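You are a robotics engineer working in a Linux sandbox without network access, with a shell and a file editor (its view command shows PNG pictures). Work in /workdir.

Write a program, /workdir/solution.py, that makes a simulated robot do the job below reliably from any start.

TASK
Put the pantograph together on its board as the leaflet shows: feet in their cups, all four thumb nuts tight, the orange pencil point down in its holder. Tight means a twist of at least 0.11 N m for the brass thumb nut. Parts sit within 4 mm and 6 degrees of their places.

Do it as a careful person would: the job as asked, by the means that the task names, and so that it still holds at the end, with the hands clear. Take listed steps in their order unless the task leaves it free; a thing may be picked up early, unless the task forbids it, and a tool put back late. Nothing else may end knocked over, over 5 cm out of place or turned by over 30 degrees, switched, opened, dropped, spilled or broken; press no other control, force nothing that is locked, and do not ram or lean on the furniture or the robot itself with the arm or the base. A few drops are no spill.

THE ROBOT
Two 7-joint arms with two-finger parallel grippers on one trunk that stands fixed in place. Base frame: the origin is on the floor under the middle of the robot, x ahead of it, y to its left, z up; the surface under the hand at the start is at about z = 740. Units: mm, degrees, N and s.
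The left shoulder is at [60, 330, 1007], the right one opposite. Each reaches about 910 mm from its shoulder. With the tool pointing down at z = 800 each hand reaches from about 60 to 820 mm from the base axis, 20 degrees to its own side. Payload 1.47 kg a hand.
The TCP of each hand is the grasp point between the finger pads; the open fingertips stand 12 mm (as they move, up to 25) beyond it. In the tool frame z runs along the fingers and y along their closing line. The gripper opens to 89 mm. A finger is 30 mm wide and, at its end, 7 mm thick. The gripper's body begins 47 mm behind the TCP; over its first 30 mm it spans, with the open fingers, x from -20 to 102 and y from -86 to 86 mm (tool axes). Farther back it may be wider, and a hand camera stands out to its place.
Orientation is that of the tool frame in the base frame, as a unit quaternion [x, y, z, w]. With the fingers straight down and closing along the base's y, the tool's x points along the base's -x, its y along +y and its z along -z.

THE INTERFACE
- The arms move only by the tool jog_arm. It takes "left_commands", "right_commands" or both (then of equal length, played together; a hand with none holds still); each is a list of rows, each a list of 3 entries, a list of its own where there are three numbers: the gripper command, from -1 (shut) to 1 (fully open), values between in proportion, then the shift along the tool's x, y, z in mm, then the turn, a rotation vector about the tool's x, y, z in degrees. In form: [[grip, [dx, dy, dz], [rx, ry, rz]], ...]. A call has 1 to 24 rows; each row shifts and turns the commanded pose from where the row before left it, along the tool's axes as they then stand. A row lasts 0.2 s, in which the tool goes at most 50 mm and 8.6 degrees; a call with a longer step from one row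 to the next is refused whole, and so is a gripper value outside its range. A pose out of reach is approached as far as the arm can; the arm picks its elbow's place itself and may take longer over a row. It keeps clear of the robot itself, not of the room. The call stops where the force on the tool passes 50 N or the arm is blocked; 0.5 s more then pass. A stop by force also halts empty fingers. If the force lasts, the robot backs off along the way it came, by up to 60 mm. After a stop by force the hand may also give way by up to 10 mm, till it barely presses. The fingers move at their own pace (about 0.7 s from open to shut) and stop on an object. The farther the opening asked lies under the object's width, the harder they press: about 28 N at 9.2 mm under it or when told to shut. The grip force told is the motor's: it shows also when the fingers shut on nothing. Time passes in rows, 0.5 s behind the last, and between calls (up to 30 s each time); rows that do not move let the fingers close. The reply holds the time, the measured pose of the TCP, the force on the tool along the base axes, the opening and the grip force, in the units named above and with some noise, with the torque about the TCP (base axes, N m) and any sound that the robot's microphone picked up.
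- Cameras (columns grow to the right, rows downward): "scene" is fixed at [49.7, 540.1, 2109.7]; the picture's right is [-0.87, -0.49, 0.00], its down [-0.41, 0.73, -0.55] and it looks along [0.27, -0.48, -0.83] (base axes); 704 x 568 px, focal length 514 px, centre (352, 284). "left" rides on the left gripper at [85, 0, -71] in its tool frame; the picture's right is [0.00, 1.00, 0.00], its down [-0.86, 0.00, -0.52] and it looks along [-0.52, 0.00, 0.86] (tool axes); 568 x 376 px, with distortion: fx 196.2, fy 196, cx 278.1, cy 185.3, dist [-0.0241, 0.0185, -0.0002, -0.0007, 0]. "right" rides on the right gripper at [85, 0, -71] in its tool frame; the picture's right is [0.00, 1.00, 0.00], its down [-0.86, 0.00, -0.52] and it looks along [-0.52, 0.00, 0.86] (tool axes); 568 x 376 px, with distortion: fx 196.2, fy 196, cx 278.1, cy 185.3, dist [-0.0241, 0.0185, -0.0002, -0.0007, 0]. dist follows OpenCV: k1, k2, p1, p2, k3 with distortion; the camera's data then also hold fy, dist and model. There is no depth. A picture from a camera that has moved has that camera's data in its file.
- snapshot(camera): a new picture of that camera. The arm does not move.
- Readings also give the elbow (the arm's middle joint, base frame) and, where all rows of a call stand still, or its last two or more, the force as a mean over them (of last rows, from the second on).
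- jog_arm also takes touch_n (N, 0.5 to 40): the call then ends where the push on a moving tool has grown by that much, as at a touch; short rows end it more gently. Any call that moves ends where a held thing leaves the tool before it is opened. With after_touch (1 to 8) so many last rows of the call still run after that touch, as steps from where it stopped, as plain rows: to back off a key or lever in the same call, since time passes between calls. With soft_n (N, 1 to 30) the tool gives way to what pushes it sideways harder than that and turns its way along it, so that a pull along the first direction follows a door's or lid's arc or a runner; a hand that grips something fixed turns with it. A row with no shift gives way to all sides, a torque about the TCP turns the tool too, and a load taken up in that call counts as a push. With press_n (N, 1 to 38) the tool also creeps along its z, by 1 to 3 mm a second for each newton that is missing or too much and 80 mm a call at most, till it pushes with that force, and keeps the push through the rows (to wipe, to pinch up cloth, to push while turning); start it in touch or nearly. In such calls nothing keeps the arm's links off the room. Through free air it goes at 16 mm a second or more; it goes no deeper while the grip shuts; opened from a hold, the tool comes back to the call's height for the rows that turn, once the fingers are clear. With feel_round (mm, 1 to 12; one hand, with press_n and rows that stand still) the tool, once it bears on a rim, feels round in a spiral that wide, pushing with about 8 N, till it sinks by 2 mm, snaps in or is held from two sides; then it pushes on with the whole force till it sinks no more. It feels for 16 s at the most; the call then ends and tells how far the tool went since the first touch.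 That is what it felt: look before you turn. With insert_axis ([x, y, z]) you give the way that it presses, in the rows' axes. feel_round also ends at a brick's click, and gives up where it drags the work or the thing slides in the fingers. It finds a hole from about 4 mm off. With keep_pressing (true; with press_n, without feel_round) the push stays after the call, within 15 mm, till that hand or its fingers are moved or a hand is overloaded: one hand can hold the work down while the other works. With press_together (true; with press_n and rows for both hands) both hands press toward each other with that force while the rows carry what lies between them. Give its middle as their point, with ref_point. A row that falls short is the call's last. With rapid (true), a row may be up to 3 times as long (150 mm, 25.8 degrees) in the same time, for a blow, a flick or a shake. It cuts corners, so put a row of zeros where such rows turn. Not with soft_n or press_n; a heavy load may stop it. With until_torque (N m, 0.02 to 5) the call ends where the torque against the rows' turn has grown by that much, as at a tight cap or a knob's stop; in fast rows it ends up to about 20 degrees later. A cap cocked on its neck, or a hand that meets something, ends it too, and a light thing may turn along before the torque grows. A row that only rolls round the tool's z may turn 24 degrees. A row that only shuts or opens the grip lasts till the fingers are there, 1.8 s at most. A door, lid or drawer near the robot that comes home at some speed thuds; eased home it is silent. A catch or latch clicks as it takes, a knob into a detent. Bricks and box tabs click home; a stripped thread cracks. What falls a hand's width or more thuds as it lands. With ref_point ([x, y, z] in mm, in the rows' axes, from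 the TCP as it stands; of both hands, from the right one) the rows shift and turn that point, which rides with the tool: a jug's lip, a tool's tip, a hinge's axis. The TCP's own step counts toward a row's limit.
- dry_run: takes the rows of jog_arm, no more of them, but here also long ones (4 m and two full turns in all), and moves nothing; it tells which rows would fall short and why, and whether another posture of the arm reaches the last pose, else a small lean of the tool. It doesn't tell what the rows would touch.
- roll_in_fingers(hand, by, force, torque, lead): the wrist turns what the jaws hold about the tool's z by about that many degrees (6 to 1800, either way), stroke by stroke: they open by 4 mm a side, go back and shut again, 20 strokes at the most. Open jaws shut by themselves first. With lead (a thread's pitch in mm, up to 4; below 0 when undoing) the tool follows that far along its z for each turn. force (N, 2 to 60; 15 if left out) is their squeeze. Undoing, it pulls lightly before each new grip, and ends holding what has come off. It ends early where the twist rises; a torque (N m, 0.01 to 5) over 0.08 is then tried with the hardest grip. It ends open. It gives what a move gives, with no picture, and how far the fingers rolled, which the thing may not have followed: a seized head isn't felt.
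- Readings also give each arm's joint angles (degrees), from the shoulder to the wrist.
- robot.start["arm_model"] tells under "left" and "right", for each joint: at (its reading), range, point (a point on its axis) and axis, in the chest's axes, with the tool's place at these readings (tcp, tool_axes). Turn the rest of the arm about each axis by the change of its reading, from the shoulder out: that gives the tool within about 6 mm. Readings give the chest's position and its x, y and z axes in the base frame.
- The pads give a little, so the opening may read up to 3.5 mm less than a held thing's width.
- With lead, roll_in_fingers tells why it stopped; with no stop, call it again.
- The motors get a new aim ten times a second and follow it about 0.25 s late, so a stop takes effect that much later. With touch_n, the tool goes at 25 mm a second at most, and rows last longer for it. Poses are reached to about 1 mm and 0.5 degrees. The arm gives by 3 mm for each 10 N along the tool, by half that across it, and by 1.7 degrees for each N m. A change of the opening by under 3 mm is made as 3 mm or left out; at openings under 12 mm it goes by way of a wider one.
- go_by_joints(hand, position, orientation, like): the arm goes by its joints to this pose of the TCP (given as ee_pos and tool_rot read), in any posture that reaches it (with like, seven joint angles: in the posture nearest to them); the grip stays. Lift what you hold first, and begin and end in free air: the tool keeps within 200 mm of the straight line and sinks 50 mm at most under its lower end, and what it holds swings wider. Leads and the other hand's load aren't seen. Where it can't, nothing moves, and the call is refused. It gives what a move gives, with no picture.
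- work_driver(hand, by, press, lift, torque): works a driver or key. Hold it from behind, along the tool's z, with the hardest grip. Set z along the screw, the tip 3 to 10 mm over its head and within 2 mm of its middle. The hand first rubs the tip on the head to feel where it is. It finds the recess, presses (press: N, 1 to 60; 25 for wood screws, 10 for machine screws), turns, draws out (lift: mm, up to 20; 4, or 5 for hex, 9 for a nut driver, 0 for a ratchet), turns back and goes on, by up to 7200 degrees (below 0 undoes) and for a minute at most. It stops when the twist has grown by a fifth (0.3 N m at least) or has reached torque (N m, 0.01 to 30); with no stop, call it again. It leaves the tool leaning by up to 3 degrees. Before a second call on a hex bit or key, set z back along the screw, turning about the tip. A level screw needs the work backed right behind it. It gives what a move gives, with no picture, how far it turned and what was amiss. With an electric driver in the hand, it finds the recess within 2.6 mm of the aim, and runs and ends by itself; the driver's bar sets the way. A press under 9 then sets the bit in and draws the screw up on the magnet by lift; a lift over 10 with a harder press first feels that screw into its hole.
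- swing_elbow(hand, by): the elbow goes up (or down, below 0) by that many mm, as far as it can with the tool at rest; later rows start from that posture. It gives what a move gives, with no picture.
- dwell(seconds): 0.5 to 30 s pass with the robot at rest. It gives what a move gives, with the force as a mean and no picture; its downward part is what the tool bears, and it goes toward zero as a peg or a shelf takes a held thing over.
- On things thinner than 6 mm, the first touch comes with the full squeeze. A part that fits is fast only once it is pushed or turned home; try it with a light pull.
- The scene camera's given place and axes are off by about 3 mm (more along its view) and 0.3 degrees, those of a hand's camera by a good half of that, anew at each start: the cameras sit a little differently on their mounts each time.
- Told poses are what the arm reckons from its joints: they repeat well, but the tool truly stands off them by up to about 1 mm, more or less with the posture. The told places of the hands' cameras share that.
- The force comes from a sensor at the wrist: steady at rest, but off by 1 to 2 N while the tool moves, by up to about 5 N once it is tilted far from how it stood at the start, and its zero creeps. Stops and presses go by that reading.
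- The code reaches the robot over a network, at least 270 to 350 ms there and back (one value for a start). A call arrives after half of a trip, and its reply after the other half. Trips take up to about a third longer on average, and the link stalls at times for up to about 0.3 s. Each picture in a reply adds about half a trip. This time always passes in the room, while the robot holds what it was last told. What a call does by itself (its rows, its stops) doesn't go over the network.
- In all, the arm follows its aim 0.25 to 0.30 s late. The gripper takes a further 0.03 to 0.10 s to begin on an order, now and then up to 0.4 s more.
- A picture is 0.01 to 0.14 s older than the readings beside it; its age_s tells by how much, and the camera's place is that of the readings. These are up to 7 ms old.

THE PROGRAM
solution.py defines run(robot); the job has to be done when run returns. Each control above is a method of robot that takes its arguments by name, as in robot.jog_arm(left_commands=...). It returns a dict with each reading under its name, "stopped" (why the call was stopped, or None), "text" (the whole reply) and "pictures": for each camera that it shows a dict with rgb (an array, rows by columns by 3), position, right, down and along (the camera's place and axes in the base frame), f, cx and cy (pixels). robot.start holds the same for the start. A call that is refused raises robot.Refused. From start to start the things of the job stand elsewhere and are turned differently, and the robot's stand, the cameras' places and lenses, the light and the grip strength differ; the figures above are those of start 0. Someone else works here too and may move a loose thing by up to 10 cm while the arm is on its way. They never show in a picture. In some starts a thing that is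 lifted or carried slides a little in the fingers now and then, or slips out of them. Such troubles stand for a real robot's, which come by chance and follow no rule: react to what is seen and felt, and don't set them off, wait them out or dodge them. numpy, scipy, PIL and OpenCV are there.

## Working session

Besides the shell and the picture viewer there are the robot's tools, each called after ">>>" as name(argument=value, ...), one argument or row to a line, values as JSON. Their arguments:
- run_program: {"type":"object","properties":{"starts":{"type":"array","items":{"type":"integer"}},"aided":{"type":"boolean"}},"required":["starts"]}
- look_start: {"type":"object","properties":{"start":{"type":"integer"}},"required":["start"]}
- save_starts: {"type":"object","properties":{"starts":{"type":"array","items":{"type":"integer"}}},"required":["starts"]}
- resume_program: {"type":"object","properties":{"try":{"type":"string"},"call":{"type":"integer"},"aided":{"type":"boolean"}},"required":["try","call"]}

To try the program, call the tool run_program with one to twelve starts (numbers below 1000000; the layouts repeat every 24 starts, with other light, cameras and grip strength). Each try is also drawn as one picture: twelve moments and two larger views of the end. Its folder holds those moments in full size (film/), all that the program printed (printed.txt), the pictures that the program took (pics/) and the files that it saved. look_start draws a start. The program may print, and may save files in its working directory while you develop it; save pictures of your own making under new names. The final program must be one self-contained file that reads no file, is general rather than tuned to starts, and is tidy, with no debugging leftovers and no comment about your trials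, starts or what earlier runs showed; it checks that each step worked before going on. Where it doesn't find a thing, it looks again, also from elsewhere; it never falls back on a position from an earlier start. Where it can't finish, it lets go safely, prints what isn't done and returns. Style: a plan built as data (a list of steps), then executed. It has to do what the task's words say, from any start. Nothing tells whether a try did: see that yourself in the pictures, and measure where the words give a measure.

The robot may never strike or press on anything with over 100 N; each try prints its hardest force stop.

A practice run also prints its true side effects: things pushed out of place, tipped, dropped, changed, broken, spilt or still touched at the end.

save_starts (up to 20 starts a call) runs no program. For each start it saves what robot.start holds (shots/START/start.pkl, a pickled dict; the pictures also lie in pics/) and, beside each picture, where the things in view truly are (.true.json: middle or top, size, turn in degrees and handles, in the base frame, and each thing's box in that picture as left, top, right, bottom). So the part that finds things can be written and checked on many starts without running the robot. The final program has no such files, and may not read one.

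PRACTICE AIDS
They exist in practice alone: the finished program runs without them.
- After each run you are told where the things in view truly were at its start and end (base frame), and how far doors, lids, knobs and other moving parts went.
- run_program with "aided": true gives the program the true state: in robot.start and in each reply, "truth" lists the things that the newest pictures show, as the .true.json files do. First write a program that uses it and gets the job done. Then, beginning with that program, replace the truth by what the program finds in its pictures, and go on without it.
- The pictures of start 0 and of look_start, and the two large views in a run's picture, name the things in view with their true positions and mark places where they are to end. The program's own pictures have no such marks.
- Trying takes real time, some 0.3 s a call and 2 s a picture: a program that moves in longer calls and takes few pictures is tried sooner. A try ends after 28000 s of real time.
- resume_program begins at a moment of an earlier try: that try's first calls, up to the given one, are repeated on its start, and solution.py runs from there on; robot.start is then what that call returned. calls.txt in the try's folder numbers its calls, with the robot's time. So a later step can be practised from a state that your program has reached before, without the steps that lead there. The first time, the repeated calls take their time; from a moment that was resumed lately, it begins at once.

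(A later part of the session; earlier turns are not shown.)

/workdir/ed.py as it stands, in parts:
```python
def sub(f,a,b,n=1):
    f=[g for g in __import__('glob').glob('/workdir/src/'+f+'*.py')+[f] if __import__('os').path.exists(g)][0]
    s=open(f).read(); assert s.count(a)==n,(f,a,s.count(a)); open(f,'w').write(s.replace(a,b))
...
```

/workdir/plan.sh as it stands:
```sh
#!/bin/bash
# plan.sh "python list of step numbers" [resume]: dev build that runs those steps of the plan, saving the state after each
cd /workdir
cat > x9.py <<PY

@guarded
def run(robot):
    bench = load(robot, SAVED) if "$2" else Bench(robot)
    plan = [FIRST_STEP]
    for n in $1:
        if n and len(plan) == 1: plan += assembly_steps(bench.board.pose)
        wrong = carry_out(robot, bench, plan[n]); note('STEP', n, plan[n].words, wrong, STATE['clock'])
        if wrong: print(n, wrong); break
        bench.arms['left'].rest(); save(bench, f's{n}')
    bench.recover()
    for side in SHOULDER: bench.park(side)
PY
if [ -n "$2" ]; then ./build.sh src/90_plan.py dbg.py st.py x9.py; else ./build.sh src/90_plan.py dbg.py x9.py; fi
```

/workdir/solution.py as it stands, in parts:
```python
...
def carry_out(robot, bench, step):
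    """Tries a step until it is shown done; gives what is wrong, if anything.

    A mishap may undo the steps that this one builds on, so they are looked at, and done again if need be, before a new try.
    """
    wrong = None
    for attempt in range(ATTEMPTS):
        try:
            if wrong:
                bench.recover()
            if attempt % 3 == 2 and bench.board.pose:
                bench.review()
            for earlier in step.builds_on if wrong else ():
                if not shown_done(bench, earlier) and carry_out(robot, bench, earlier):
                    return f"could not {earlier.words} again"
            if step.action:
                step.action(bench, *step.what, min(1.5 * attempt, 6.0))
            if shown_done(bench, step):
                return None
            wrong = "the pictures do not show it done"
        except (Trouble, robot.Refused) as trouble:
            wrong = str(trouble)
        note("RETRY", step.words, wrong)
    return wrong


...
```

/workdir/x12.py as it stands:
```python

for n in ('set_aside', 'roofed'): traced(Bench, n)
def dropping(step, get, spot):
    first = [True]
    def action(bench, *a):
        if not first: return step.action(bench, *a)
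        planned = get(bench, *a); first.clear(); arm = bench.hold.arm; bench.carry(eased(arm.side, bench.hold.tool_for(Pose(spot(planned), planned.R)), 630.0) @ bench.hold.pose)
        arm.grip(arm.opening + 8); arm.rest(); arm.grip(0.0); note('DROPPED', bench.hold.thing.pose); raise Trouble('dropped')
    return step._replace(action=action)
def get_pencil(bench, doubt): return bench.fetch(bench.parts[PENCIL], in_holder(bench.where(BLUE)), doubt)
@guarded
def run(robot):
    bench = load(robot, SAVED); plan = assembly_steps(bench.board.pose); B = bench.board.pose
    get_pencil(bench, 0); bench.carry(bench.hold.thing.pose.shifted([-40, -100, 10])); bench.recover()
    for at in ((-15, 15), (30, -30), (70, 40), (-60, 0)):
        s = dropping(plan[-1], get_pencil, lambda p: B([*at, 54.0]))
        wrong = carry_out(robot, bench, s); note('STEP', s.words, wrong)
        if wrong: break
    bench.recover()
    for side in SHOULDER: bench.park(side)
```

>>> resume_program(
  try="035_start26",
  call=1193,
)

```text
start 26: the program ran to its end; ended at 4691 s after 1486 calls; force stops 0; side effects: pg pencil on the floor; picture: runs/041_start26/film.png
truly, at the start (base frame, mm): pantograph board middle [715.0, 45.0, 760.0], turned -95.0 degrees; red pantograph bar middle [683.0, 423.0, 768.0], turned -14.0 degrees; green pantograph bar middle [596.0, 367.0, 768.0], turned -33.0 degrees; blue pantograph bar middle [678.0, -209.0, 770.0], turned 1.0 degrees; yellow pantograph bar middle [679.0, -269.0, 773.0], turned 1.0 degrees; jumbo pencil middle [707.0, 480.0, 801.0], turned -104.0 degrees; brass thumb nut middle [699.0, -301.0, 757.0], turned -160.0 degrees; brass thumb nut middle [618.0, -338.0, 757.0], turned 15.0 degrees; brass thumb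 nut middle [546.0, -299.0, 757.0], turned -67.0 degrees; brass thumb nut middle [736.0, -347.0, 757.0], turned -165.0 degrees; upper bar board middle [679.0, -269.0, 755.0], turned -89.0 degrees
truly, at the end (base frame, mm): pantograph board middle [715.0, 45.0, 760.0], turned -95.0 degrees; red pantograph bar middle [742.0, 134.0, 771.0], turned -47.0 degrees; green pantograph bar middle [692.0, 27.0, 771.0], turned -47.0 degrees; blue pantograph bar middle [730.0, -13.0, 772.0], turned -143.0 degrees; yellow pantograph bar middle [699.0, 101.0, 775.0], turned 37.0 degrees; jumbo pencil middle [369.0, 4.0, 5.0], turned -43.0 degrees; brass thumb nut middle [655.0, 67.0, 786.0], turned -61.0 degrees; brass thumb nut middle [620.0, -333.0, 757.0], turned 14.0 degrees; brass thumb nut middle [742.0, 134.0, 786.0], turned -101.0 degrees; brass thumb nut middle [730.0, -13.0, 786.0], turned -109.0 degrees; lower bar board middle [684.0, 424.0, 765.0], turned -104.0 degrees; upper bar board middle [679.0, -269.0, 755.0], turned -89.0 degrees
```

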